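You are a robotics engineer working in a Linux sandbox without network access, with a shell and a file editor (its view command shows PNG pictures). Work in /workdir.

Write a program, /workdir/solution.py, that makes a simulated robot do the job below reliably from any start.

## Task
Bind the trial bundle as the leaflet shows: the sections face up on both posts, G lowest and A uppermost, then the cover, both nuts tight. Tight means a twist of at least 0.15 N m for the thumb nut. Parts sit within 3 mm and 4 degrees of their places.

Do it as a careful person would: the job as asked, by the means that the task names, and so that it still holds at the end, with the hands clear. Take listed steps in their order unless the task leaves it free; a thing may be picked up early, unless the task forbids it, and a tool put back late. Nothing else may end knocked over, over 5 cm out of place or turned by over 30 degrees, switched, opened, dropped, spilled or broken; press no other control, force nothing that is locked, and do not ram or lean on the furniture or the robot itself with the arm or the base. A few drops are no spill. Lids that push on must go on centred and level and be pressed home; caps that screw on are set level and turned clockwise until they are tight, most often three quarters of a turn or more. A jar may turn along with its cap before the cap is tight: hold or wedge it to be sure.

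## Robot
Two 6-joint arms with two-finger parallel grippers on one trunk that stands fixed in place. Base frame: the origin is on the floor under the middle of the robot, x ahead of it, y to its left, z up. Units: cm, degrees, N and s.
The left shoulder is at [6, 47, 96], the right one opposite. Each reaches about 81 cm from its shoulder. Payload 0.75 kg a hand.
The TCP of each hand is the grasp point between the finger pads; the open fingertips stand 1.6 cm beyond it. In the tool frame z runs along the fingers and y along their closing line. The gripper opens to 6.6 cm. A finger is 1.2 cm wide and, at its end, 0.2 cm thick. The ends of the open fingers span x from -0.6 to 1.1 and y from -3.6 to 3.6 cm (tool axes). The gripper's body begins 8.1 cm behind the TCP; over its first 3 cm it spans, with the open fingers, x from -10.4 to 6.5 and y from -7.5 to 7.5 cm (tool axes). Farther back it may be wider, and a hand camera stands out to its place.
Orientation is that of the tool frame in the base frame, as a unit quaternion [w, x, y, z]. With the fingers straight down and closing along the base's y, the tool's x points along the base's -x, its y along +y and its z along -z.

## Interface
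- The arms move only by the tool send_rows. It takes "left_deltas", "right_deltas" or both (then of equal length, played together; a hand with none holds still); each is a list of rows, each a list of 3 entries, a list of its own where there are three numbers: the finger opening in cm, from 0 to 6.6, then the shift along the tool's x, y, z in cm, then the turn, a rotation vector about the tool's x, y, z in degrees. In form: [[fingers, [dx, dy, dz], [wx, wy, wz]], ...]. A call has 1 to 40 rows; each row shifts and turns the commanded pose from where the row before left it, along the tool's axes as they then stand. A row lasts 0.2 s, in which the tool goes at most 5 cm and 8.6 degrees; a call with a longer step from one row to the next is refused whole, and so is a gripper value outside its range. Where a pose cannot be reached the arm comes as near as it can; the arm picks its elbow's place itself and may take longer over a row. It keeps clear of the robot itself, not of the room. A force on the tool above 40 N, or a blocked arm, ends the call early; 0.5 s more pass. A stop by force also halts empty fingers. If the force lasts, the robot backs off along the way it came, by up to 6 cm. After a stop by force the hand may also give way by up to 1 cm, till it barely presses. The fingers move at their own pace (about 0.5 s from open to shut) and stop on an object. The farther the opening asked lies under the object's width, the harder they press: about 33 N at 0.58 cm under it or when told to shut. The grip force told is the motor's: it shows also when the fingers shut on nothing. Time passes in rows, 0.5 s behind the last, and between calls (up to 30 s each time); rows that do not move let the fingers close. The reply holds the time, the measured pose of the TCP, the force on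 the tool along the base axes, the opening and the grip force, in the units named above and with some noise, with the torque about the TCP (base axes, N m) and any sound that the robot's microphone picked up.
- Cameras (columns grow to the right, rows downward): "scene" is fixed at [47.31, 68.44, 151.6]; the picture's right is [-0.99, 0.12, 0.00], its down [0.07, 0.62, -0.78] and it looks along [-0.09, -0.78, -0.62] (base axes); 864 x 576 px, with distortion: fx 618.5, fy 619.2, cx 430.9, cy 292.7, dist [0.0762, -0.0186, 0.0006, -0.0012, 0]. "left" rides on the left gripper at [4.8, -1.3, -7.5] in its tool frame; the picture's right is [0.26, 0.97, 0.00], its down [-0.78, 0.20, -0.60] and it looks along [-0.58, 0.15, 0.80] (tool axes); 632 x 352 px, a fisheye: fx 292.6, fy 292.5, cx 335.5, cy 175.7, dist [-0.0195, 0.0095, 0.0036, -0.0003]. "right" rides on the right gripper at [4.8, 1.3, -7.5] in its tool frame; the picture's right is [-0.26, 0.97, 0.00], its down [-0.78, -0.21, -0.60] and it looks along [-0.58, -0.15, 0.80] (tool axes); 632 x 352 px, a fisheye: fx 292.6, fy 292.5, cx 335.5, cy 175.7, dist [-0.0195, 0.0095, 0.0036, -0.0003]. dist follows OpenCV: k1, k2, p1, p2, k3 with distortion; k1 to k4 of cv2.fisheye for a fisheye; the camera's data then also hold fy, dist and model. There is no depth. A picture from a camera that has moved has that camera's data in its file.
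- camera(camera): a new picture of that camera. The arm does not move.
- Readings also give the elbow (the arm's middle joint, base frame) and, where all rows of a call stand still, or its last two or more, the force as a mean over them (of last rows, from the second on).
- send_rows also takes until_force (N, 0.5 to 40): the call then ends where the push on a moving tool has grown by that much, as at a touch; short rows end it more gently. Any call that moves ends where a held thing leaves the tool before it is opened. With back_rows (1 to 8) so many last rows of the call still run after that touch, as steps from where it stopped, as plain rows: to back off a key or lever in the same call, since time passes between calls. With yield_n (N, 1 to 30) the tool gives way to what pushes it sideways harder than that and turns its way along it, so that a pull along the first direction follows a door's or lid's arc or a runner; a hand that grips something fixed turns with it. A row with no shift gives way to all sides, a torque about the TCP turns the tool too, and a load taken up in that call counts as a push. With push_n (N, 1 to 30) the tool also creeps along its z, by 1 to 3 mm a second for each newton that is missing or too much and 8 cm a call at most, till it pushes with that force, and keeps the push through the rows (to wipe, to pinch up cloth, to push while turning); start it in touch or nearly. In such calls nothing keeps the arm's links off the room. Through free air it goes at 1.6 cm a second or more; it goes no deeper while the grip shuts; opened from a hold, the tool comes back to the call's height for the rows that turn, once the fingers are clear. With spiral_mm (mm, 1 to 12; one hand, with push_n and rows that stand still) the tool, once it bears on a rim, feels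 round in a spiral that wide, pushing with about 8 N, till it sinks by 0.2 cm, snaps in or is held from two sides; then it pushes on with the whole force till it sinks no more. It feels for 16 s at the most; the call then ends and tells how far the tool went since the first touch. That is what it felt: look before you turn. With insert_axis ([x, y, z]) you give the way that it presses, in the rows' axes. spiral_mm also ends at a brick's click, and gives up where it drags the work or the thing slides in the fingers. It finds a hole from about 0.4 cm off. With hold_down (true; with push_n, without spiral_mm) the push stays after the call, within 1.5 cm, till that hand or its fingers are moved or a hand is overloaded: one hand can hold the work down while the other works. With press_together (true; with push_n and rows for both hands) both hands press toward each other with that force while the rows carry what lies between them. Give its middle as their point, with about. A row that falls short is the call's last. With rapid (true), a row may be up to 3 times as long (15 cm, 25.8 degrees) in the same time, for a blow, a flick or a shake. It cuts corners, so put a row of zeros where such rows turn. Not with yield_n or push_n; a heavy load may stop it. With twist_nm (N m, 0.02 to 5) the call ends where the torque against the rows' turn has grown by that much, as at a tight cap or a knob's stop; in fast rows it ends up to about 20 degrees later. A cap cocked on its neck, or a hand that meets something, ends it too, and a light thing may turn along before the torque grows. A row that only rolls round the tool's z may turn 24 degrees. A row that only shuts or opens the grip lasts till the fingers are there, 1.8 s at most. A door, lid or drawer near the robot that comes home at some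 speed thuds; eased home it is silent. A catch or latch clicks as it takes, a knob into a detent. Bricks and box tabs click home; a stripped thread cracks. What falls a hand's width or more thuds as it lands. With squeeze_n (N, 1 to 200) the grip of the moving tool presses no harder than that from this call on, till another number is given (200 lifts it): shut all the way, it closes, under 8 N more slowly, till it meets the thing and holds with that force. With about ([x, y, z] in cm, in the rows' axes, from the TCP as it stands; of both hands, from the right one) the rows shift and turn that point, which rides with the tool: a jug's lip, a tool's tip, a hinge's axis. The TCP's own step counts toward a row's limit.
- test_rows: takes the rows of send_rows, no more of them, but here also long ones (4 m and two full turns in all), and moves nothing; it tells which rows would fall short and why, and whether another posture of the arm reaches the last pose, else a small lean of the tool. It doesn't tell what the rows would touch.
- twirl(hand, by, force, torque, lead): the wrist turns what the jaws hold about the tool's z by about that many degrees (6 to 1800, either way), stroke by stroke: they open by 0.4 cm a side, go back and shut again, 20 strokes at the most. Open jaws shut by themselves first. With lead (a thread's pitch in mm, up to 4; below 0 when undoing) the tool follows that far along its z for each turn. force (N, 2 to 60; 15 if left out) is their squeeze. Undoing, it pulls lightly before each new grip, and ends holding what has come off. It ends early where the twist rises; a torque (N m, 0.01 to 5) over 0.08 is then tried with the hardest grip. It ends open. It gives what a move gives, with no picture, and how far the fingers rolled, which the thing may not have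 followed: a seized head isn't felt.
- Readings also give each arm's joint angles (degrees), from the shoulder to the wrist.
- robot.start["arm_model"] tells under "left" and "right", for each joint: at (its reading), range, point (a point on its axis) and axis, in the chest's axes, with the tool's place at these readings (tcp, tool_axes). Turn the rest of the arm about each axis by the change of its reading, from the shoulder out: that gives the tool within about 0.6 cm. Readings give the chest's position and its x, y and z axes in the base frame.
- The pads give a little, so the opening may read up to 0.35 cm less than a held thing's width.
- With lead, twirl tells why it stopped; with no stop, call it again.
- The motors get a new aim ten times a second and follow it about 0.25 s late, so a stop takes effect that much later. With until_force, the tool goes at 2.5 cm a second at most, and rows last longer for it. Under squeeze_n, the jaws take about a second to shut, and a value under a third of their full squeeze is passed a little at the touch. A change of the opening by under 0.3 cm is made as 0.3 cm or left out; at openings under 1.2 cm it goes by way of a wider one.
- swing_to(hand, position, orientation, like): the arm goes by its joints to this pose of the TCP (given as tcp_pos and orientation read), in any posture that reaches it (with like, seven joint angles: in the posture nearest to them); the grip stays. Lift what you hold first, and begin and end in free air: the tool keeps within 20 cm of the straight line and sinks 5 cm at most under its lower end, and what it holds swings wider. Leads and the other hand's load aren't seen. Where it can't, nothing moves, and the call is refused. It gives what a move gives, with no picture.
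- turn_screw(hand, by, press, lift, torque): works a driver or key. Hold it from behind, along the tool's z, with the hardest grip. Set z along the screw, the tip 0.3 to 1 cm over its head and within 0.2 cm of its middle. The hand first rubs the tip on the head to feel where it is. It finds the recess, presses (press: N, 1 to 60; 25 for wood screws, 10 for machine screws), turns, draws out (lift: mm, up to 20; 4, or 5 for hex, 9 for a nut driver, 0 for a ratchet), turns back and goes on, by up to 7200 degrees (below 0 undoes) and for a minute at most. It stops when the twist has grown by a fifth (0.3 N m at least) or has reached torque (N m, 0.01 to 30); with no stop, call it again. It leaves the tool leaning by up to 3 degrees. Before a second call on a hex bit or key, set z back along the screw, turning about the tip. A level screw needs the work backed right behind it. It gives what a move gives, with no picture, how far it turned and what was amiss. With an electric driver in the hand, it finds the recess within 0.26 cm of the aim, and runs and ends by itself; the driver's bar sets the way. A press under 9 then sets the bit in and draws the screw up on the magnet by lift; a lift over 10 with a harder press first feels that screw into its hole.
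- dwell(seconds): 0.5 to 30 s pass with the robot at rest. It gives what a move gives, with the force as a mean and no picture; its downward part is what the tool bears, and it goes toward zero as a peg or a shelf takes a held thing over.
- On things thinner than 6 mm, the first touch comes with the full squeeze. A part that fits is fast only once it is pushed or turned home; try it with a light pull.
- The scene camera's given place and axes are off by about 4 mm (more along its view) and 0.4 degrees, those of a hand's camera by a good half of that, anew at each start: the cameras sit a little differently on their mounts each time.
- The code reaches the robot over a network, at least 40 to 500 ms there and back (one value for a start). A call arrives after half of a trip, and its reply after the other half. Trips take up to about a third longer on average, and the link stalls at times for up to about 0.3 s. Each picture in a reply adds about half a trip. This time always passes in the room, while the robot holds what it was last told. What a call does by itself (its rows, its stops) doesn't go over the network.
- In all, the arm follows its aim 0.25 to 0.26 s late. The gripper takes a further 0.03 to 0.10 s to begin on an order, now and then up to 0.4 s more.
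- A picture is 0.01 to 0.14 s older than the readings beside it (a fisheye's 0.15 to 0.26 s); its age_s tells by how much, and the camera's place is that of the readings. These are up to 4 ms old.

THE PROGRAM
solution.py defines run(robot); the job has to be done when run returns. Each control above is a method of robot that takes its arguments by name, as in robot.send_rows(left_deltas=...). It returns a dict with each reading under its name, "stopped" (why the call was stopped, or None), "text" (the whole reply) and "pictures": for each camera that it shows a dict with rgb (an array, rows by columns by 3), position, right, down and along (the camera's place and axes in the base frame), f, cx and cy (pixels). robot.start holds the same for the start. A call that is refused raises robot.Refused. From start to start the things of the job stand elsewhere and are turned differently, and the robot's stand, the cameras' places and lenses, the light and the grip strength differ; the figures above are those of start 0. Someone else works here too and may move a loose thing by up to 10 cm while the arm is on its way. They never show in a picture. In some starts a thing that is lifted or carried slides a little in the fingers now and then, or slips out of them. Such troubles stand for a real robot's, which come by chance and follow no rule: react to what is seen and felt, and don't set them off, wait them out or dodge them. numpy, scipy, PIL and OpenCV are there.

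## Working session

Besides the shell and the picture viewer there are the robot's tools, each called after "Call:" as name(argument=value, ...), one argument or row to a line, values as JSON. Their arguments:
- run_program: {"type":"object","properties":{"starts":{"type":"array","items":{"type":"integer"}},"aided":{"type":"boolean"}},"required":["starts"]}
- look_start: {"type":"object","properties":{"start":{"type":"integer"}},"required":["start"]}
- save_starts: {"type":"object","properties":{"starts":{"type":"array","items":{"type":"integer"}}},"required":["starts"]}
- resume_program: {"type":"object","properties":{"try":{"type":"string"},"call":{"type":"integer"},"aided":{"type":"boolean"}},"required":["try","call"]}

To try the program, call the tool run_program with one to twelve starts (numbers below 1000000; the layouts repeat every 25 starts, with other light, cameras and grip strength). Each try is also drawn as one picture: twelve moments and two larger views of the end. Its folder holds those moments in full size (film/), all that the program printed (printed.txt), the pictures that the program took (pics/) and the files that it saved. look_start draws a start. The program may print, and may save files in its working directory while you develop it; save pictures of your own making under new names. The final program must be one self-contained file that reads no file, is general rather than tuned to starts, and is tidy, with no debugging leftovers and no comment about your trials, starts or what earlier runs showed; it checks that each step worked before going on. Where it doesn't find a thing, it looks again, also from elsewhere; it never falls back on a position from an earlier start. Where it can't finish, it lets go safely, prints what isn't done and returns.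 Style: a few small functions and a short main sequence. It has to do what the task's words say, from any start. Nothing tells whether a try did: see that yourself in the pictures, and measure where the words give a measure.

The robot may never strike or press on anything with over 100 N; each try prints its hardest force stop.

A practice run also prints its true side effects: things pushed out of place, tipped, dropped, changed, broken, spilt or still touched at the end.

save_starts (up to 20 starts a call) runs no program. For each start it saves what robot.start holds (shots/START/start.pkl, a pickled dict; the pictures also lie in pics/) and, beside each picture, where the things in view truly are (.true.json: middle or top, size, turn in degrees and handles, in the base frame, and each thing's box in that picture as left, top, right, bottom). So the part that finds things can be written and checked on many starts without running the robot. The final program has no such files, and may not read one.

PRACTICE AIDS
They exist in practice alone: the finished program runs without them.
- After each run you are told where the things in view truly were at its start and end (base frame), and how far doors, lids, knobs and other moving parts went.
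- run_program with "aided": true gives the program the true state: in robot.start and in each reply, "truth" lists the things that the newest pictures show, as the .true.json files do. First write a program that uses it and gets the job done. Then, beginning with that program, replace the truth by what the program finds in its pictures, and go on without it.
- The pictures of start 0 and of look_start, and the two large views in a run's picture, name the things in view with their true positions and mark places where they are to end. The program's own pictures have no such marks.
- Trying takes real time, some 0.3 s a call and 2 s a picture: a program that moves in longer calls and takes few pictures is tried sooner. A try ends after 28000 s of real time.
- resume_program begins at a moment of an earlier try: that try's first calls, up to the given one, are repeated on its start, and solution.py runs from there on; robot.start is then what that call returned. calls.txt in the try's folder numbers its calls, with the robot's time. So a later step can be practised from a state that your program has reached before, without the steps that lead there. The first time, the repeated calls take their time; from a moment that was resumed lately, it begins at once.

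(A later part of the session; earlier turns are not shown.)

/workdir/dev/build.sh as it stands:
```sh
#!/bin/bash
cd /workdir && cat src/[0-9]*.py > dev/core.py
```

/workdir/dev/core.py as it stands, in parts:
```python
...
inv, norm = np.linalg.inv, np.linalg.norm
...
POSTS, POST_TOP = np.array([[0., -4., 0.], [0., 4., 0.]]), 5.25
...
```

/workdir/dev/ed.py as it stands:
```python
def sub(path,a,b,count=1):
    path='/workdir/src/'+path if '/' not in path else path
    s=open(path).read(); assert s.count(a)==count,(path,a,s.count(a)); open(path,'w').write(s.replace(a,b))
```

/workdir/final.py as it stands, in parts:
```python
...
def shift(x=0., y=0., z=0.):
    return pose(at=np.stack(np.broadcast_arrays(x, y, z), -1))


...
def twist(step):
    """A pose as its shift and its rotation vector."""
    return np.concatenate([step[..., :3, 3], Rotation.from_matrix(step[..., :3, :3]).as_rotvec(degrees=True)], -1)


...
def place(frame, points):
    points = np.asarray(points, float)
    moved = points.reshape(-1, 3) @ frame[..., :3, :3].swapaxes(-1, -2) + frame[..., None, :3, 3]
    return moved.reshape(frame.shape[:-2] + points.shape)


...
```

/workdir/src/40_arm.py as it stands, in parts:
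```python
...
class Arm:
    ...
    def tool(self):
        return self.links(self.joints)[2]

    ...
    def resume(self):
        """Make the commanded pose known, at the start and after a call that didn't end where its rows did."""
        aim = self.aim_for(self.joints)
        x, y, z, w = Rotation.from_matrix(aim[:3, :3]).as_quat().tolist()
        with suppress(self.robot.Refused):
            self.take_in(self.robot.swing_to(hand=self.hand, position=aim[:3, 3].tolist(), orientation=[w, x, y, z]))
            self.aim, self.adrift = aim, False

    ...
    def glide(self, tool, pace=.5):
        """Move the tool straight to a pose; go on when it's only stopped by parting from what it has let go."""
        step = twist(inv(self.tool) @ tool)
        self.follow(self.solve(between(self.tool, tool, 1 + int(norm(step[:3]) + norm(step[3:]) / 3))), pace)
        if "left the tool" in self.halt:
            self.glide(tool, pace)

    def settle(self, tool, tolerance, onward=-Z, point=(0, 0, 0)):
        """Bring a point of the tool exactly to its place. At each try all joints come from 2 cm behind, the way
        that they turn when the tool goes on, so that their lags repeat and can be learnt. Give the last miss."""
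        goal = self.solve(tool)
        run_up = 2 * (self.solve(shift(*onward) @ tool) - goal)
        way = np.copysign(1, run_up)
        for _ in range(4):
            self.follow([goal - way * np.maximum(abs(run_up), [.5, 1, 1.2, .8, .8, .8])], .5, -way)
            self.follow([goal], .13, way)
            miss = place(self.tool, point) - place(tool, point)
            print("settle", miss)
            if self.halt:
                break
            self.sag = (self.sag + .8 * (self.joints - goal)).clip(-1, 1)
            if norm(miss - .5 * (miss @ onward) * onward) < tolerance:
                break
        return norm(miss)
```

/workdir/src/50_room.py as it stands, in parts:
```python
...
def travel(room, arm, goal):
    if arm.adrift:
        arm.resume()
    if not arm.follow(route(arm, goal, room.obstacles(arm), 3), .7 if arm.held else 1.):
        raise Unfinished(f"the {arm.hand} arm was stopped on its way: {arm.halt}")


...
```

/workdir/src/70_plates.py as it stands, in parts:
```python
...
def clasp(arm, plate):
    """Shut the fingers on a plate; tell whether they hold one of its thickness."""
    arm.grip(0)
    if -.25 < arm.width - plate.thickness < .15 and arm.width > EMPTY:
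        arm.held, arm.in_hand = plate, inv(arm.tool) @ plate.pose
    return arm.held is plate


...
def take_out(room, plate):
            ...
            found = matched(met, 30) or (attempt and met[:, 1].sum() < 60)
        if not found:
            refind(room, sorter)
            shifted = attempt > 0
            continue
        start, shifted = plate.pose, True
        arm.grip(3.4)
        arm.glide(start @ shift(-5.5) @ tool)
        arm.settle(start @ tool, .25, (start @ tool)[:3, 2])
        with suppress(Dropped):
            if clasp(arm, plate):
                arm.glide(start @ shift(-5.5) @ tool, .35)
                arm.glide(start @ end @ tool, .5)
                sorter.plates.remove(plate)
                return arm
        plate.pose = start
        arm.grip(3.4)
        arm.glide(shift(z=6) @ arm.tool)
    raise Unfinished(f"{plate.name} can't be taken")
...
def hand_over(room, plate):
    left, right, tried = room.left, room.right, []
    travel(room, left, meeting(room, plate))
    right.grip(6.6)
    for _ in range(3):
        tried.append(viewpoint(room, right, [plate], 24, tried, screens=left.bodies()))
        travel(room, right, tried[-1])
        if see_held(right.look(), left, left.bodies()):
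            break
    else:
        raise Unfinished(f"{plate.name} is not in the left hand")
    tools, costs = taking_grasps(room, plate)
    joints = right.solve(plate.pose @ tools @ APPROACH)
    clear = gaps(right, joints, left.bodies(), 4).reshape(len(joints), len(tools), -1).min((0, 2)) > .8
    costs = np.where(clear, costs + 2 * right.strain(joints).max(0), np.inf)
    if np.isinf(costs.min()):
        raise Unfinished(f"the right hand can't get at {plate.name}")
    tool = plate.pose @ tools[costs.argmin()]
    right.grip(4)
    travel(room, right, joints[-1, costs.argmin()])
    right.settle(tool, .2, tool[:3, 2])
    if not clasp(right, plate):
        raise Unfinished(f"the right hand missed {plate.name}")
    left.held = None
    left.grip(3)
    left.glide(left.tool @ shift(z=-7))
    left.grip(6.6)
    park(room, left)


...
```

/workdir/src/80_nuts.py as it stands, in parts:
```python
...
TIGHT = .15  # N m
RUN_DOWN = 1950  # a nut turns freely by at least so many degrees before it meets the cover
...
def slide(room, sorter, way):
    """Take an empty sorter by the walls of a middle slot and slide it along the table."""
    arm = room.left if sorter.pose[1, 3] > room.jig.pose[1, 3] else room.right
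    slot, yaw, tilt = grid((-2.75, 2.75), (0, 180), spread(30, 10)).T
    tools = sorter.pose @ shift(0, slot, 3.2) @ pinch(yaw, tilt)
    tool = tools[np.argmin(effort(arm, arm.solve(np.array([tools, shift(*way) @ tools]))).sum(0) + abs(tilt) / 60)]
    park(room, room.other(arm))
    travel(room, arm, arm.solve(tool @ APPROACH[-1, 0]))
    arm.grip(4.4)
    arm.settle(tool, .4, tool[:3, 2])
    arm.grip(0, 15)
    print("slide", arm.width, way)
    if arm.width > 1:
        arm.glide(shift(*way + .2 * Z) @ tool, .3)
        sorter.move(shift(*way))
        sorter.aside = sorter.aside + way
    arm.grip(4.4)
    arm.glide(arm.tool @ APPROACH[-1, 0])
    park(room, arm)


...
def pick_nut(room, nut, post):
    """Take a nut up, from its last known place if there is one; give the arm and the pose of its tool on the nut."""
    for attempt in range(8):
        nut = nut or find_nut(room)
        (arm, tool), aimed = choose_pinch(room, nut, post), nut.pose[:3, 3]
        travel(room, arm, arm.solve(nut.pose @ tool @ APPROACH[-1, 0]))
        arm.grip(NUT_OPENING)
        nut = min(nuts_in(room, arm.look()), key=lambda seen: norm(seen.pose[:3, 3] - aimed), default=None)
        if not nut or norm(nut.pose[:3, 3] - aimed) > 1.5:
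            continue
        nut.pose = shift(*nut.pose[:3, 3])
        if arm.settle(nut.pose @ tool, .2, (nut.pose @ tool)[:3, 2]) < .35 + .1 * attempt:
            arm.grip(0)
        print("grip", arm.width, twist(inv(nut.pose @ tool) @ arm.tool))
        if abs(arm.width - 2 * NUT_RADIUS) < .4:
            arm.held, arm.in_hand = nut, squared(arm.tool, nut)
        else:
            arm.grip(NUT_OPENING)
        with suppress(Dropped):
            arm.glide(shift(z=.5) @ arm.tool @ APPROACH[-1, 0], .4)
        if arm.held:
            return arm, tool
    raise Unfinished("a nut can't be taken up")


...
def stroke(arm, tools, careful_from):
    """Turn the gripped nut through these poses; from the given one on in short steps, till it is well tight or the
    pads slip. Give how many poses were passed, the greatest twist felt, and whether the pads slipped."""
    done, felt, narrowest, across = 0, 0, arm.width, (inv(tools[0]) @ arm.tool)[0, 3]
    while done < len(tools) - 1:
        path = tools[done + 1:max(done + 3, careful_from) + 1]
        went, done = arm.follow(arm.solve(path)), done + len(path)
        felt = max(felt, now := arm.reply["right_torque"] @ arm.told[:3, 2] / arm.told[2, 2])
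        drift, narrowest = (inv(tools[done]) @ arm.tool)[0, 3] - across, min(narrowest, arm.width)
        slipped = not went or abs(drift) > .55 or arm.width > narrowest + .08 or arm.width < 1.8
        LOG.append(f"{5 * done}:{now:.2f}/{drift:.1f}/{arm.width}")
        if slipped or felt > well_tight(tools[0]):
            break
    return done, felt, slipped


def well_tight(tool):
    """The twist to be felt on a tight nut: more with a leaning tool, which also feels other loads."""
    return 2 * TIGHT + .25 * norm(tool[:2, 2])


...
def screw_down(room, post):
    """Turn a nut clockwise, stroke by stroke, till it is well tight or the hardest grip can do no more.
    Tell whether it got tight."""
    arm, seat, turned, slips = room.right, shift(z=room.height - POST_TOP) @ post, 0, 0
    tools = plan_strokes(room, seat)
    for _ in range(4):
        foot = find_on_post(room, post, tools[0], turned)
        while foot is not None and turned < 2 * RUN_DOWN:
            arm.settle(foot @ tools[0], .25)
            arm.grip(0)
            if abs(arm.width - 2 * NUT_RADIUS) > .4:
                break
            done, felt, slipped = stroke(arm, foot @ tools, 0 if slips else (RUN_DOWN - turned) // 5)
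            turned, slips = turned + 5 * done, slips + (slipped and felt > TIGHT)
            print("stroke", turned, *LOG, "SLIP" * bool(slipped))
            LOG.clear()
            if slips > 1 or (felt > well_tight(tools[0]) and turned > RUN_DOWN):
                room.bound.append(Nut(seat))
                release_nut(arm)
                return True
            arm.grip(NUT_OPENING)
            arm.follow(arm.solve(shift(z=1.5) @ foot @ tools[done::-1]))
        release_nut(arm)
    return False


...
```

```bash
cd /workdir; grep -h " stroke " runs/04[018]_start*/log.txt | grep -v SLIP | grep -oE '/[0-9]\.[0-9]+ ' | sort | uniq -c | tr '\n' ' '; cd dev && python3 - <<'EOF'
from ed import sub
sub('40_arm.py','''that they turn when the tool goes on, so that their lags repeat and can be learnt. Give the last miss."""''','''that they turn when the tool goes on, so that their lags repeat and can be learnt."""''')
sub('40_arm.py','''                break
        return norm(miss)
''','''                break

    def close_in(self, tool, standoff, tolerance=.2):
        """Line the open fingers up while they are clear of a thing, then move them straight round it.
        Give how far they end from their place."""
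        self.settle(tool @ shift(z=-standoff), tolerance, tool[:3, 2])
        self.glide(tool, .15)
        print("closed", twist(inv(tool) @ self.tool)[:3])
        return norm((self.tool - tool)[:3, 3])
''')
sub('50_room.py','''        arm.resume()
    if not''','''        arm.resume()
    arm.sag = arm.sag * np.exp(-norm(goal - arm.joints) / 30)
    if not''')
sub('70_plates.py','''        arm.settle(start @ tool, .25, (start @ tool)[:3, 2])
        with suppress(Dropped):
            if clasp(arm, plate):''','''        with suppress(Dropped):
            if arm.close_in(start @ tool, 3.3, .3) < 1 and clasp(arm, plate):''')
sub('70_plates.py','''    right.settle(tool, .2, tool[:3, 2])
''','''    right.close_in(tool, 3.3)
''')
sub('80_nuts.py','''    arm.settle(tool, .4, tool[:3, 2])
''','''    arm.close_in(tool, 2, .4)
''')
sub('80_nuts.py','''arm.settle(nut.pose @ tool, .2, (nut.pose @ tool)[:3, 2]) <''','''arm.close_in(nut.pose @ tool, 1.5) <''')
sub('80_nuts.py','arm.width < 1.8','arm.width < 1.92')
sub('80_nuts.py','2 * TIGHT + .25 *','2 * TIGHT + .1 *')
sub('80_nuts.py','''    """Turn a nut clockwise, stroke by stroke, till it is well tight or the hardest grip can do no more.
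    Tell whether it got tight."""
    arm, seat, turned, slips = room.right, shift(z=room.height - POST_TOP) @ post, 0, 0
''','''    """Turn a nut clockwise, stroke by stroke, till it is well tight or the hardest grip can do no more,
    and a new grip soon finds the same. Tell whether it got tight."""
    arm, seat, turned, tight = room.right, shift(z=room.height - POST_TOP) @ post, 0, False
''')
sub('80_nuts.py','''0 if slips else (RUN_DOWN - turned) // 5)
            turned, slips = turned + 5 * done, slips + (slipped and felt > TIGHT)
''','''0 if tight else (RUN_DOWN - turned) // 5)
            turned += 5 * done
            was_tight, tight = tight, felt > (TIGHT if slipped else well_tight(tools[0]))
''')
sub('80_nuts.py','''if slips > 1 or (felt > well_tight(tools[0]) and turned > RUN_DOWN):''','''if tight and was_tight and 5 * done <= 90 and turned > RUN_DOWN:''')
EOF
cd ..; dev/build.sh; grep -h " stroke " runs/04[018]_start*/log.txt | grep SLIP | sed -E 's/ T\[.*//; s#/[-0-9.]+/#/#g' | cut -c1-200 | head -50
```

```text
      1 /1.98        2 /2.0       74 /2.01      264 /2.02      273 /2.03      333 /2.04      254 /2.05       18 /2.06      136 /2.07       10 /2.08       15 /2.09        2 /2.1       13 /2.11        9 /2.12       33 /2.13       22 /2.14       33 /2.15      126 /2.16      104 /2.17      268 /2.18      107 /2.19       74 /2.2       12 /2.21  565 stroke 2275 15:0.07/2.21 30:0.02/2.21 45:0.14/2.21 60:0.16/2.21 75:0.18/2.21 90:0.15/2.21 105:0.02/2.18 120:0.12/2.04 135:0.22/2.04 150:0.21/2.04 165:0.24/2.04 180:0.24/2.04 195:0.29/2.07 210:0.31
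882 stroke 2490 15:0.06/2.18 30:0.04/2.18 45:0.06/2.18 60:0.11/2.15 75:0.31/2.07 90:0.35/2.18 SLIP
890 stroke 2535 15:0.16/2.15 30:0.26/2.03 45:0.42/2.15 SLIP
702 stroke 2435 15:-0.03/2.08 30:0.27/2.05 45:0.29/2.05 60:0.27/2.05 75:0.21/2.15 SLIP
710 stroke 2480 15:0.03/2.05 30:0.23/2.08 45:0.25/2.15 SLIP
664 stroke 2390 15:0.06/2.15 30:0.22/2.07 45:0.14/2.07 60:0.11/2.07 75:0.06/2.11 90:0.07/2.18 SLIP
675 stroke 2450 15:0.09/2.18 30:0.10/2.07 45:0.21/2.07 60:0.09/2.18 SLIP
996 stroke 2325 15:0.01/2.18 30:0.07/2.07 45:0.15/2.07 60:0.22/2.11 75:0.23/2.18 SLIP
1004 stroke 2370 15:0.11/2.07 30:0.17/2.15 45:0.00/2.18 SLIP
775 stroke 2305 15:-0.01/2.08 30:0.03/2.08 45:0.12/2.08 60:0.09/2.08 75:0.13/2.08 90:0.27/2.08 105:0.22/2.17 SLIP
781 stroke 2320 15:0.19/2.17 SLIP
620 stroke 2415 15:0.05/2.1 30:0.14/2.04 45:0.23/2.04 60:0.27/2.04 75:0.26/2.04 90:0.27/2.04 105:0.43/2.07 115:0.43/2.13 SLIP
629 stroke 2475 15:0.29/2.04 30:0.27/2.1 45:-0.02/2.07 60:0.27/1.95 SLIP
922 stroke 2385 15:-0.04/2.13 30:0.18/2.04 45:0.20/2.07 60:0.20/2.19 SLIP
928 stroke 2400 15:0.15/2.19 SLIP
636 stroke 2305 15:0.15/2.05 30:0.16/2.05 45:0.18/2.05 60:0.22/2.05 75:0.25/2.05 90:0.22/2.05 105:0.24/2.07 120:0.21/2.09 135:0.15/2.16 SLIP
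645 stroke 2365 15:0.10/2.2 30:-0.00/2.07 45:0.26/2.11 60:0.20/2.16 SLIP
820 stroke 2285 15:0.17/2.2 30:-0.06/2.13 45:0.17/2.07 60:0.23/2.07 75:0.13/2.2 SLIP
828 stroke 2330 15:0.27/2.07 30:0.29/2.09 45:0.10/2.2 SLIP
738 stroke 2585 15:0.05/2.14 30:0.06/2.12 45:0.06/2.12 60:0.07/2.12 75:0.14/2.12 90:0.15/2.12 105:0.13/2.12 120:0.16/2.12 135:0.19/2.12 150:0.22/2.12 165:0.18/2.12 180:0.24/2.12 195:0.24/2.12 210:0.16
747 stroke 2645 15:0.28/2.04 30:0.26/2.04 45:0.15/2.04 60:0.18/1.66 SLIP
729 stroke 2385 15:0.17/2.02 30:0.06/2.02 45:0.24/2.02 60:0.04/2.02 75:0.21/2.05 90:0.31/2.14 SLIP
738 stroke 2445 15:0.20/2.18 30:0.10/2.18 45:0.09/2.05 60:0.32/2.14 SLIP
951 stroke 2355 15:0.09/2.05 30:0.14/2.05 45:0.25/2.05 60:0.27/2.05 75:0.19/2.16 SLIP
959 stroke 2400 15:0.25/2.05 30:0.41/2.13 45:0.19/2.19 SLIP
683 stroke 2375 15:0.14/2.11 30:0.26/2.03 45:0.27/2.03 60:0.22/2.05 75:0.25/2.16 SLIP
691 stroke 2420 15:0.14/2.05 30:0.38/2.05 45:0.19/2.16 SLIP
957 stroke 2400 15:0.06/2.18 30:0.02/2.13 45:0.24/2.05 60:0.44/2.11 75:0.25/2.18 SLIP
967 stroke 2475 15:0.33/2.11 30:0.20/2.13 45:0.20/2.0 60:0.06/2.03 75:-0.06/0.0 SLIP
766 stroke 2300 15:0.31/2.11 30:0.07/2.18 45:-0.02/2.08 60:0.23/2.05 75:0.20/2.05 90:0.17/2.14 SLIP
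779 stroke 2420 15:0.20/2.14 30:0.06/2.14 45:0.16/2.18 60:0.13/2.18 75:0.08/2.18 90:-0.04/2.14 105:0.33/2.08 120:0.27/2.18 SLIP
545 stroke 2350 15:0.01/2.19 30:0.06/2.19 45:0.04/2.19 60:0.09/2.19 75:0.09/2.19 90:0.05/2.19 105:0.13/2.19 120:0.10/2.19 135:0.16/2.19 150:0.15/2.19 165:0.18/2.19 180:0.04/2.1 195:0.20/2.04 210:0.21/
732 stroke 2285 15:0.14/2.19 30:0.02/2.13 45:0.19/2.07 60:0.26/2.07 75:0.15/2.19 SLIP
740 stroke 2330 15:0.21/2.07 30:0.31/2.07 45:0.10/2.19 SLIP
812 stroke 2355 15:0.29/2.09 30:0.05/1.99 45:0.18/1.83 60:0.02/0.0 SLIP
827 stroke 2445 15:0.34/2.04 30:0.32/2.09 45:-0.03/2.03 60:0.17/1.9 75:0.29/1.89 90:0.07/0.0 SLIP
587 stroke 2440 15:0.17/2.02 30:0.21/2.02 45:0.25/2.02 60:0.24/2.04 75:0.32/2.06 90:0.32/2.06 105:0.30/2.07 120:0.41/2.13 SLIP
808 stroke 2385 15:0.24/2.17 30:0.08/2.15 45:0.18/2.02 60:0.17/2.02 75:0.28/2.04 90:0.27/2.06 105:0.26/2.11 SLIP
815 stroke 2415 15:0.32/2.08 30:0.22/2.17 SLIP
645 stroke 2370 15:0.10/2.05 30:0.29/2.05 45:0.24/2.15 SLIP
654 stroke 2430 15:0.14/2.19 30:0.03/2.05 45:0.28/2.07 60:0.25/2.19 SLIP
824 stroke 2285 15:0.14/2.2 30:-0.08/2.11 45:0.14/2.05 60:0.22/2.09 75:0.01/2.2 SLIP
831 stroke 2315 15:0.29/2.07 30:0.08/2.19 SLIP
```

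```bash
cd /workdir && ls && ls dev src keep && cat dev/build.sh && cat dev/sol_main.py && wc -l src/* && cat dev/final.py
```

```text
dev
final.py
geo2.pkl
keep
pics
runs
shots
solution.py
src
start0
view
dev:
__pycache__
b1.py
b2.py
build.sh
c1.py
c2.py
cam.py
col2.py
colstat.py
core.py
core_old.py
creep.py
d2.py
drops.py
dry.py
dv.py
ed.py
err1.py
err2.py
f.sh
feas.py
final.py
fing.py
geo1.py
geo2.py
geo3.py
geo4.py
id1.py
j1.py
j2.py
j3.py
k1.py
kin.py
layouts.py
lib0.py
lk.py
lk2.py
mont.py
n1.py
n10.py
n11.py
n2.py
n3.py
n4.py
n5.py
n6.py
n7.py
n8.py
n9.py
o1.py
p1.py
p2.py
r.sh
rep.py
rig.py
s1.py
s2.py
sheet.py
slips.py
sol_main.py
t1.py
t10.py
t11.py
t12.py
t13.py
t14.py
t15.py
t16.py
t17.py
t18.py
t19.py
t2.py
t20.py
t21.py
t22.py
t3.py
t4.py
t5.py
t6.py
t7.py
t8.py
t9.py
th1.py
th2.py
th3.py
tn.py
topdown.py
tq.py
tq2.py
truths.py
u1.py
wo.py

keep:
final_042.py

src:
00_head.py
10_space.py
20_things.py
30_vision.py
40_arm.py
50_room.py
60_survey.py
70_plates.py
80_nuts.py
90_main.py
#!/bin/bash
cd /workdir && cat src/[0-9]*.py > dev/core.py
import sys; sys.path.insert(0,'/workdir/dev')
import os; os.environ['OMP_NUM_THREADS']=os.environ['OPENBLAS_NUM_THREADS']='1'
from rig import *
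def run(robot):
    room=begin(robot)
    try:
        survey(room); save(room,'survey')
        for plate in room.plates:
            lay(room,plate); save(room,plate.name[-1])
        park(room,room.left)
        for i,post in enumerate(POSTS):
            bind(room,room.jig.pose@shift(*(post+POST_TOP*Z))); save(room,f'n{i}')
        for sorter in room.sorters:
            if sorter.aside.any(): slide(room, sorter, -sorter.aside)
        print('DONE')
    except Exception as e:
        log(traceback.format_exc()); print('FAIL',room.robot.n,repr(e),'<'.join(f.name for f in traceback.extract_tb(e.__traceback__)[::-1][:6]))
        for c in 'scene','left','right': room.robot.camera(camera=c)
    for arm in room.right,room.left: let_go(room,arm)
   14 src/00_head.py
   79 src/10_space.py
  117 src/20_things.py
  194 src/30_vision.py
  222 src/40_arm.py
  166 src/50_room.py
  135 src/60_survey.py
  325 src/70_plates.py
  359 src/80_nuts.py
   34 src/90_main.py
 1645 total
"""strip the debug lines -> /workdir/final.py"""
import re
L=[l for l in open('/workdir/dev/core.py') if not re.match(r'\s*(print\("[a-z]+",|LOG\.)',l) and not l.rstrip().endswith('# dbg')]
s=re.sub(r'\n{4,}','\n\n\n',''.join(L)).rstrip()+'\n'
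open('/workdir/final.py','w').write(s); compile(s,'final','exec'); print(len(s.splitlines()),'lines;',[l.strip()[:30] for l in s.splitlines() if 'print' in l or 'LOG' in l])
```

```bash
cd /workdir && cat src/00_head.py src/10_space.py src/20_things.py src/30_vision.py
```

```text
"""Bind the trial bundle: seven sections and the cover onto two posts, then both thumb nuts."""
from contextlib import suppress
from copy import copy
from itertools import combinations, permutations, product

import cv2
import numpy as np
from scipy.linalg import block_diag
from scipy.optimize import least_squares, linear_sum_assignment
from scipy.sparse.csgraph import dijkstra
from scipy.spatial import ConvexHull
from scipy.spatial.transform import Rotation
LOG = []  # dbg

# ---------------------------------------------------------------- poses (4 x 4, cm and degrees)

inv, norm = np.linalg.inv, np.linalg.norm
X, Y, Z = np.eye(3)


def pose(axes=np.eye(3), at=(0, 0, 0)):
    result = np.tile(np.eye(4), np.broadcast_shapes(np.shape(axes)[:-2], np.shape(at)[:-1]) + (1, 1))
    result[..., :3, :3], result[..., :3, 3] = axes, at
    return result


def shift(x=0., y=0., z=0.):
    return pose(at=np.stack(np.broadcast_arrays(x, y, z), -1))


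def turn(x=0., y=0., z=0.):
    vector = np.stack(np.broadcast_arrays(x, y, z), -1).astype(float)
    axes = Rotation.from_rotvec(np.nan_to_num(vector).reshape(-1, 3), degrees=True).as_matrix()
    return pose(axes.reshape(vector.shape + (3,)))


def twist(step):
    """A pose as its shift and its rotation vector."""
    return np.concatenate([step[..., :3, 3], Rotation.from_matrix(step[..., :3, :3]).as_rotvec(degrees=True)], -1)


def untwist(six):
    six = np.moveaxis(six, -1, 0)
    return shift(*six[:3]) @ turn(*six[3:])


def between(start, end, count):
    return start @ untwist(np.linspace(0, twist(inv(start) @ end), count + 1)[1:])


def place(frame, points):
    points = np.asarray(points, float)
    moved = points.reshape(-1, 3) @ frame[..., :3, :3].swapaxes(-1, -2) + frame[..., None, :3, 3]
    return moved.reshape(frame.shape[:-2] + points.shape)


def unit(vectors):
    return vectors / (norm(vectors, axis=-1, keepdims=True) + 1e-12)


def grid(*ranges):
    return np.stack(np.meshgrid(*ranges, indexing="ij"), -1).reshape(-1, len(ranges)).astype(float)


def spread(limit, step):
    return np.arange(-int(limit / step), int(limit / step) + 1) * step


class Solid:
    """The convex hull of some corners, with points along its edges."""

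    def __init__(self, corners):
        self.planes = np.unique(ConvexHull(corners).equations.round(5), axis=0)
        on = abs(corners @ self.planes[:, :3].T + self.planes[:, 3]) < .01
        self.points = np.concatenate([corners] + [
            np.linspace(corners[i], corners[j], 2 + int(norm(corners[i] - corners[j]) / 3))[1:-1]
            for i, j in combinations(range(len(corners)), 2) if (on[i] & on[j]).sum() > 1])

    def hides(self, eye, points):
        outside = self.planes[:, :3] @ eye + self.planes[:, 3] + .02
        rate = (points - eye) @ self.planes[:, :3].T + 1e-12
        cut = -outside / rate
        return np.where(rate < 0, cut, 0).max(-1).clip(0) < np.where(rate > 0, cut, 1).min(-1).clip(None, 1)


def box(xs, ys, zs):
    return Solid(grid(xs, ys, zs))


def outline(solids):
    return np.concatenate([solid.points for solid in solids])


# ---------------------------------------------------------------- the things' shapes

TABLE, BOARD = 74., 80.2  # heights of the table and of the back board's face
POSTS, POST_TOP = np.array([[0., -4., 0.], [0., 4., 0.]]), 5.25
NUT_RADIUS, NUT_HEIGHT = 1.135, 1.3
STACK = [  # from below: name, paint, thickness, place of the tab
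    ("section G", "grey", .4, -9), ("section F", "pink", .6, -6), ("section E", "blue", .6, -3),
    ("section D", "green", .6, 0), ("section C", "yellow", .7, 3), ("section B", "orange", .4, 6),
    ("section A", "red", .5, 9), ("cover", "purple", .2, None)]


def edge(start, end, outward, facing=Z, beyond=(0, 0, 0), spacing=.4):
    """Marks along a line where paint ends. Each holds its point, the line's way, the way out of the paint,
    the painted face's normal and that of a face beyond which has the same paint."""
    start, end = np.array(start, float), np.array(end, float)
    count = max(1, int(norm(end - start) / spacing))
    points = start + (end - start) * (np.arange(count)[:, None] + .5) / count
    return np.array([[point, unit(end - start), outward, facing, beyond] for point in points])


def window(xs, ys):
    """Marks round a rectangle that is left out of the paint."""
    return np.concatenate([edge((x, ys[0] + .3, 0), (x, ys[1] - .3, 0), side * X) for x, side in zip(xs, (1, -1))] +
                          [edge((xs[0] + .3, y, 0), (xs[1] - .3, y, 0), side * Y) for y, side in zip(ys, (1, -1))])


def ring(centre, radius, sign, count=12):
    ways = turn(z=np.arange(count) * 360 / count)[:, :3, 0]
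    return np.array([[centre + radius * way, np.cross(Z, way), sign * way, Z, 0 * Z] for way in ways])


def box_edges(*spans):
    """Marks on the long edges of a painted box, once for either face that meets there."""
    axes, marks = np.eye(3), []
    for (i, j, k), a, b in product(permutations(range(3)), (0, 1), (0, 1)):
        start, end = np.zeros(3), np.zeros(3)
        start[[i, j, k]] = spans[i][a], spans[j][b], spans[k][0]
        end[[i, j, k]] = spans[i][a], spans[j][b], spans[k][1]
        if norm(end - start) > .5:
            marks.append(edge(start, end, (2 * a - 1) * axes[i], (2 * b - 1) * axes[j], (2 * a - 1) * axes[i]))
    return np.concatenate(marks)


class Body:
    """A rigid thing: its solids, its pose, its paint and the marks where that ends."""

    def __init__(self, solids, frame=np.eye(4), paint=None, marks=np.zeros((0, 5, 3))):
        self.solids, self.pose, self.paint, self.marks = solids, frame, paint, marks

    def marks_for(self, eye):
        """The marks that show from a point given in the body's frame."""
        sight = unit(eye - self.marks[:, 0])
        return self.marks[((sight * self.marks[:, 3]).sum(-1) > .08) & ((sight * self.marks[:, 4]).sum(-1) <= .08)]


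class Plate(Body):
    """A section or a board. The origin is on its face between the holes; x runs from the tab edge to the holes."""

    def __init__(self, name, paint, thickness, tab, label=True):
        self.name, self.thickness, self.label = name, thickness, label
        self.front, self.back, side, sheet = (-13.9, 1.5, 10.8, .2) if tab is None else (-13.6, 1.2, 10.5, .08)
        spans = (self.front, self.back), (-side, side)
        solids, marks = [box(*spans, (-thickness, 0))], [box_edges(*spans, (-sheet, 0))]
        if tab is not None:
            solids.append(box((self.front - 1.4, self.front + .1), (tab - 1.5, tab + 1.5), (-sheet - .1, .1)))
        if label:
            marks += [window((-11, -4.4) if tab is None else (-10.72, -5.71), (-7, 7))]
            marks += [ring(hole, .32, -1) for hole in POSTS]
        super().__init__(solids, paint=paint, marks=np.concatenate(marks))

    def marks_for(self, eye):
        marks = super().marks_for(eye)
        return marks[unit(eye - marks[:, 0])[:, 2] > .1]


class Round(Body):
    """Upright brass cylinders, known by their outline against whatever lies behind them."""

    def __init__(self, centres, radius, bottom, top):
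        self.centres, self.radius, self.bottom, self.top = centres, radius, bottom, top
        rim = ring(0, .9 * radius, 1, 6)[:, 0]
        super().__init__([Solid(np.r_[centre + rim + bottom * Z, centre + rim + top * Z]) for centre in centres])

    def marks_for(self, eye):
        marks = []
        for centre in self.centres:
            side = unit(np.cross(Z, eye - centre))
            for way in side, -side:
                foot = centre + self.radius * way
                marks.append(edge(foot + self.bottom * Z, foot + self.top * Z, way, spacing=.2))
            for height in self.bottom, self.top:
                rim = ring(centre + height * Z, self.radius, 1, 12 + int(20 * self.radius))
                near = ((eye - rim[:, 0]) * rim[:, 2]).sum(-1) > 0
                marks.append(rim[near != ((eye[2] > height) == (height == self.top))])
        return np.concatenate(marks)


class Nut(Round):
    """A thumb nut: a disc with a dark bore, on a short hub. The origin is in the middle of the hub's underside."""

    def __init__(self, frame):
        super().__init__(np.zeros((1, 3)), NUT_RADIUS, .43, NUT_HEIGHT - .03)
        self.pose = frame

    def marks_for(self, eye):
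        bore = ring(NUT_HEIGHT * Z, .25, 1)
        return np.r_[super().marks_for(eye), bore[unit(eye - bore[:, 0])[:, 2] > .3]]


def wooden_jig():
    """The jig's platform, lip and fences. The origin is between the posts, on the back board."""
    spans = [((-14.39, 2.36), (-11.67, 11.67), (-1.48, -.28)), ((-14.42, -14.), (-11.2, 11.2), (-.28, .05)),
             ((1.63, 2.35), (-11.68, 11.68), (-.28, .7)), ((-6.13, 1.63), (10.93, 11.68), (-.28, .7)),
             ((-6.13, 1.63), (-11.68, -10.93), (-.28, .7))]
    return Body([box(*span) for span in spans], paint="wood", marks=np.concatenate([box_edges(*s) for s in spans]))


# ---------------------------------------------------------------- pictures

PAINTS = {  # each in shade and in light, against the table's grey
    "white": [(1., 1., 1.), (1.3, 1.3, 1.3)], "grey": [(.58, .58, .57), (.75, .75, .74)],
    "black": [(.15, .15, .15), (.33, .33, .33)], "wood": [(.5, .37, .22), (.95, .77, .48), (1.2, 1.06, .84)],
    "purple": [(.27, .14, .28), (.55, .32, .58), (.72, .5, .78)], "red": [(.74, .26, .24), (1., .45, .42)],
    "orange": [(.95, .58, .23), (1.25, .88, .48)], "yellow": [(.85, .7, .26), (1.2, 1.1, .5)],
    "green": [(.42, .7, .4), (.65, .97, .68)], "blue": [(.28, .43, .64), (.5, .72, 1.)],
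    "pink": [(1.05, .76, .88), (1.25, 1.03, 1.18)]}


def tint(rgb):
    """Colours as two chroma values and a lightness that counts for little."""
    light = rgb.mean(-1) + .06
    return np.stack([(rgb[..., 0] - rgb[..., 1]) / light,
                     .6 * (rgb[..., 0] + rgb[..., 1] - 2 * rgb[..., 2]) / light, .3 * np.log(light)], -1)


def sample(image, pixels):
    flat = np.nan_to_num(pixels).reshape(-1, pixels.shape[-2], 2).clip(-9, 9999).astype(np.float32)
    parts = [cv2.remap(image, flat[i:i + 30000], None, cv2.INTER_LINEAR, borderMode=cv2.BORDER_REPLICATE)
             for i in range(0, len(flat), 30000)]
    return np.concatenate(parts).reshape(pixels.shape[:-1] + image.shape[2:])


class View:
    """A picture, its lens, and the pose of its camera."""

    def __init__(self, picture, fingers=()):
        axes = np.array([picture["right"], picture["down"], picture["along"]]).T
        self.pose = pose(Rotation.from_matrix(axes).as_matrix(), picture["position"])
        self.lens, self.fingers = picture, fingers
        rgb = picture["rgb"].astype(np.float32) + 1
        red, green, blue = rgb[::4, ::4].reshape(-1, 3).T
        plain = (abs((red + blue) / green - 2) < .16) & (abs(blue / red - .88) < .2) & (green > 90)
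        self.rgb = rgb / np.median(np.c_[red, green, blue][plain], axis=0) if plain.sum() > 50 else rgb / 170
        self.tint = tint(cv2.GaussianBlur(self.rgb, (0, 0), .7))
        self.paints, self.shares = dict(PAINTS), {}

    def project(self, points):
        x, y, z = np.moveaxis(place(inv(self.pose), points), -1, 0)
        k = self.lens["dist"]
        if self.lens["model"] == "fisheye":
            radius = np.hypot(x, y) + 1e-9
            angle = np.arctan2(radius, z).clip(None, 1.5)
            scale = angle * np.polyval([*k[3::-1], 1], angle ** 2) / radius
            u, v = x * scale, y * scale
        else:
            x, y = (x / z.clip(1e-3)).clip(-1.5, 1.5), (y / z.clip(1e-3)).clip(-1.5, 1.5)
            r2 = x * x + y * y
            scale = np.polyval([k[4], k[1], k[0], 1], r2)
            u = x * scale + 2 * k[2] * x * y + k[3] * (r2 + 2 * x * x)
            v = y * scale + 2 * k[3] * x * y + k[2] * (r2 + 2 * y * y)
        return np.stack([self.lens["f"] * u + self.lens["cx"], self.lens["fy"] * v + self.lens["cy"]], -1)

    def holds(self, pixels):
        size = np.array(self.rgb.shape[1::-1])
        inside = ((pixels > 4) & (pixels < size - 5)).all(-1)
        if self.lens["model"] == "fisheye":
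            inside &= norm(pixels - [self.lens["cx"], self.lens["cy"]], axis=-1) < 1.05 * self.lens["f"]
        return inside

    def clear(self, points, bodies):
        """Which points these bodies don't hide."""
        clear = np.ones(len(points), bool)
        for body in bodies:
            back = inv(body.pose)
            eye, local = place(back, self.pose[:3, 3]), place(back, points)
            for solid in body.solids:
                clear[clear] = ~solid.hides(eye, local[clear])
        return clear

    def sees(self, points, bodies):
        return self.holds(self.project(points)) & self.clear(points, [*bodies, Body(self.fingers, self.pose)])

    def adapt(self, plate, bodies):
        """Add a plate's paint and its label's white, as the light falls on them here, to the known shades."""
        face = grid(np.arange(-13, 1), spread(9, 1.5), [.05])
        on_label = (abs(face[:, 0] + 8.2) < 2.5) & (abs(face[:, 1]) < 7) & plate.label
        for paint, part in (plate.paint, ~on_label), ("white", on_label):
            points = place(plate.pose, face[part])
            points = points[self.sees(points, [plate, *bodies])]
            if len(points) > 12:
                shade = np.median(sample(self.rgb, self.project(points)), axis=0)
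                self.paints[paint], self.shares = [*self.paints[paint], shade], {}

    def marks(self, body, bodies):
        """The body's marks in sight: their points, their pixels and the way out of the paint in the picture."""
        marks = body.marks_for(place(inv(body.pose), self.pose[:3, 3]))
        marks = marks[self.sees(place(body.pose, marks[:, 0]), bodies)]
        pixels, along, outward = (self.project(place(body.pose, marks[:, 0] + step))
                                  for step in (0, .05 * marks[:, 1], .05 * marks[:, 2]))
        normal = unit(along - pixels)[:, ::-1] * [1, -1]
        return place(body.pose, marks[:, 0]), pixels, normal * np.sign(((outward - pixels) * normal).sum(-1))[:, None]

    def share(self, paint):
        """For each pixel, how likely it is to show that paint."""
        if not self.shares:
            odds = {name: sum((.003 + cv2.transform(np.square(self.tint - shade), np.ones((1, 3)))) ** -2
                              for shade in tint(np.float32(shades))) for name, shades in self.paints.items()}
            total = sum(odds.values())
            self.shares = {name: (value / total).astype(np.float32) for name, value in odds.items()}
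        return self.shares[paint]


def crossings(view, body, bodies, reach):
    """Where the picture shows the body's paint end, near each mark: points, normals, misses in pixels, weights."""
    points, pixels, normal = view.marks(body, bodies)
    if not len(points):
        return points, normal, np.zeros(0), np.zeros(0)
    steps = np.arange(-reach - 2, reach + 2.1, .5)
    line = pixels[:, None] + normal[:, None] * steps[:, None]
    rgb = np.mean([sample(view.rgb, line + side * normal[:, None, ::-1] * [1, -1]) for side in (-1, 0, 1)], axis=0)
    if body.paint:
        share = sample(view.share(body.paint), line)
    else:
        share = ((norm(tint(rgb) - tint(rgb[:, -2:-1]), axis=-1) - .08) / .3).clip(0, 1)
    slope = norm(rgb[:, 2:] - rgb[:, :-2], axis=-1)
    peak = (slope[:, 3:-3] >= slope[:, 2:-4]) & (slope[:, 3:-3] >= slope[:, 4:-2])
    score = peak * (slope[:, 3:-3] / .06).clip(0, 1) * (share[:, :-8] - share[:, 8:]).clip(0)
    best = (score / (1 + (steps[4:-4] / reach) ** 2)).argmax(1)
    rows = np.arange(len(best))
    window = slope[rows[:, None], best[:, None] + np.arange(1, 6)]
    window = (window - .5 * window[:, 2:3]).clip(0) + 1e-9
    miss = steps[best + 4] + window @ np.linspace(-1, 1, 5) / window.sum(1)
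    return points, normal, miss, (score[rows, best] / .4).clip(0, 1) * (score[rows, best] > .1)


def leverage(view, points, normal, frame):
    """Pixels along the normals that the points go for each cm and degree that they move with the frame."""
    pixels = view.project(points)
    push = np.stack([((view.project(points + .01 * axis) - pixels) * normal).sum(-1) / .01
                     for axis in frame[:3, :3].T], -1)
    return np.c_[push, np.radians(np.cross(place(inv(frame), points), push))]


def within(shifts, turns, pivot=(0, 0, 0)):
    """How firmly a pose is believed that may be off by so many cm and degrees, at and about a point of its own."""
    rows = np.eye(6)
    rows[:3, 3:] = np.radians(np.cross(pivot, np.eye(3)))
    rows /= np.r_[np.ones(3) * shifts, np.ones(3) * turns][:, None]
    return rows.T @ rows


def fit(view, shown, free, others=(), reaches=(10, 10, 8, 6, 4, 3, 2, 2)):
    """Move what is free (bodies or the view, each with how firmly its pose is believed) till the shown bodies'
    marks lie on the picture's edges. Gives, for each shown body, how many marks met an edge and how many it shows."""
    expected, trust = [thing.pose for thing in free], block_diag(*free.values())
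    for reach in reaches:
        matrix, met = trust.copy(), []
        vector = trust @ np.concatenate([twist(inv(thing.pose) @ first) for thing, first in zip(free, expected)])
        for body in shown:
            points, normal, miss, weight = crossings(view, body, [*shown, *others], reach)
            met.append([np.sum((weight > 0) & (abs(miss) < 1.2)), len(miss)])
            weight = .3 * weight / (1 + (4 * miss / reach) ** 2) * (2 / reach) ** 2
            rows = np.hstack([leverage(view, points, normal, thing.pose) * ((thing is body) - (thing is view))
                              for thing in free])
            matrix += rows.T @ (rows * weight[:, None])
            vector += rows.T @ (miss * weight)
        covariance = inv(matrix)
        for i, (thing, step) in enumerate(zip(free, (covariance @ vector).reshape(-1, 6))):
            thing.pose, thing.scatter = thing.pose @ untwist(step), covariance[6 * i:6 * i + 6, 6 * i:6 * i + 6]
    return np.array(met)


def matched(met, least, share=.5):
    found, shown = met.reshape(-1, 2).sum(0)
    return found >= max(least, share * shown)


def contrast(view, body, frames, others, width, count=50):
    """For the body at each of these poses near its own: how well its paint ends where its marks are."""
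    marks = body.marks_for(place(inv(body.pose), view.pose[:3, 3]))
    marks = marks[view.clear(place(body.pose, marks[:, 0]), others)]
    marks = marks[::len(marks) // count + 1]
    if not len(marks):
        return np.zeros(len(frames))
    inner, outer = (view.project(place(frames, marks[:, 0] + side * marks[:, 2])) for side in (-width, width))
    share = view.share(body.paint)
    return ((sample(share, inner) - sample(share, outer)) * view.holds(outer)).mean(-1)


def about(frame, *ranges):
    """Motions in the room: each combination of these shifts (x, y, z) and turns (x, y, z) in the frame's axes."""
    return frame @ untwist(grid(*ranges)) @ inv(frame)


def search(view, bodies, motions, others=(), width=.5):
    """The motion after which the bodies match the picture best, and how well they then do."""
    score = np.mean([contrast(view, body, motions @ body.pose, [*bodies, *others], width)
                     for body in bodies if body.paint], axis=0)
    return motions[score.argmax()], score.max()
```

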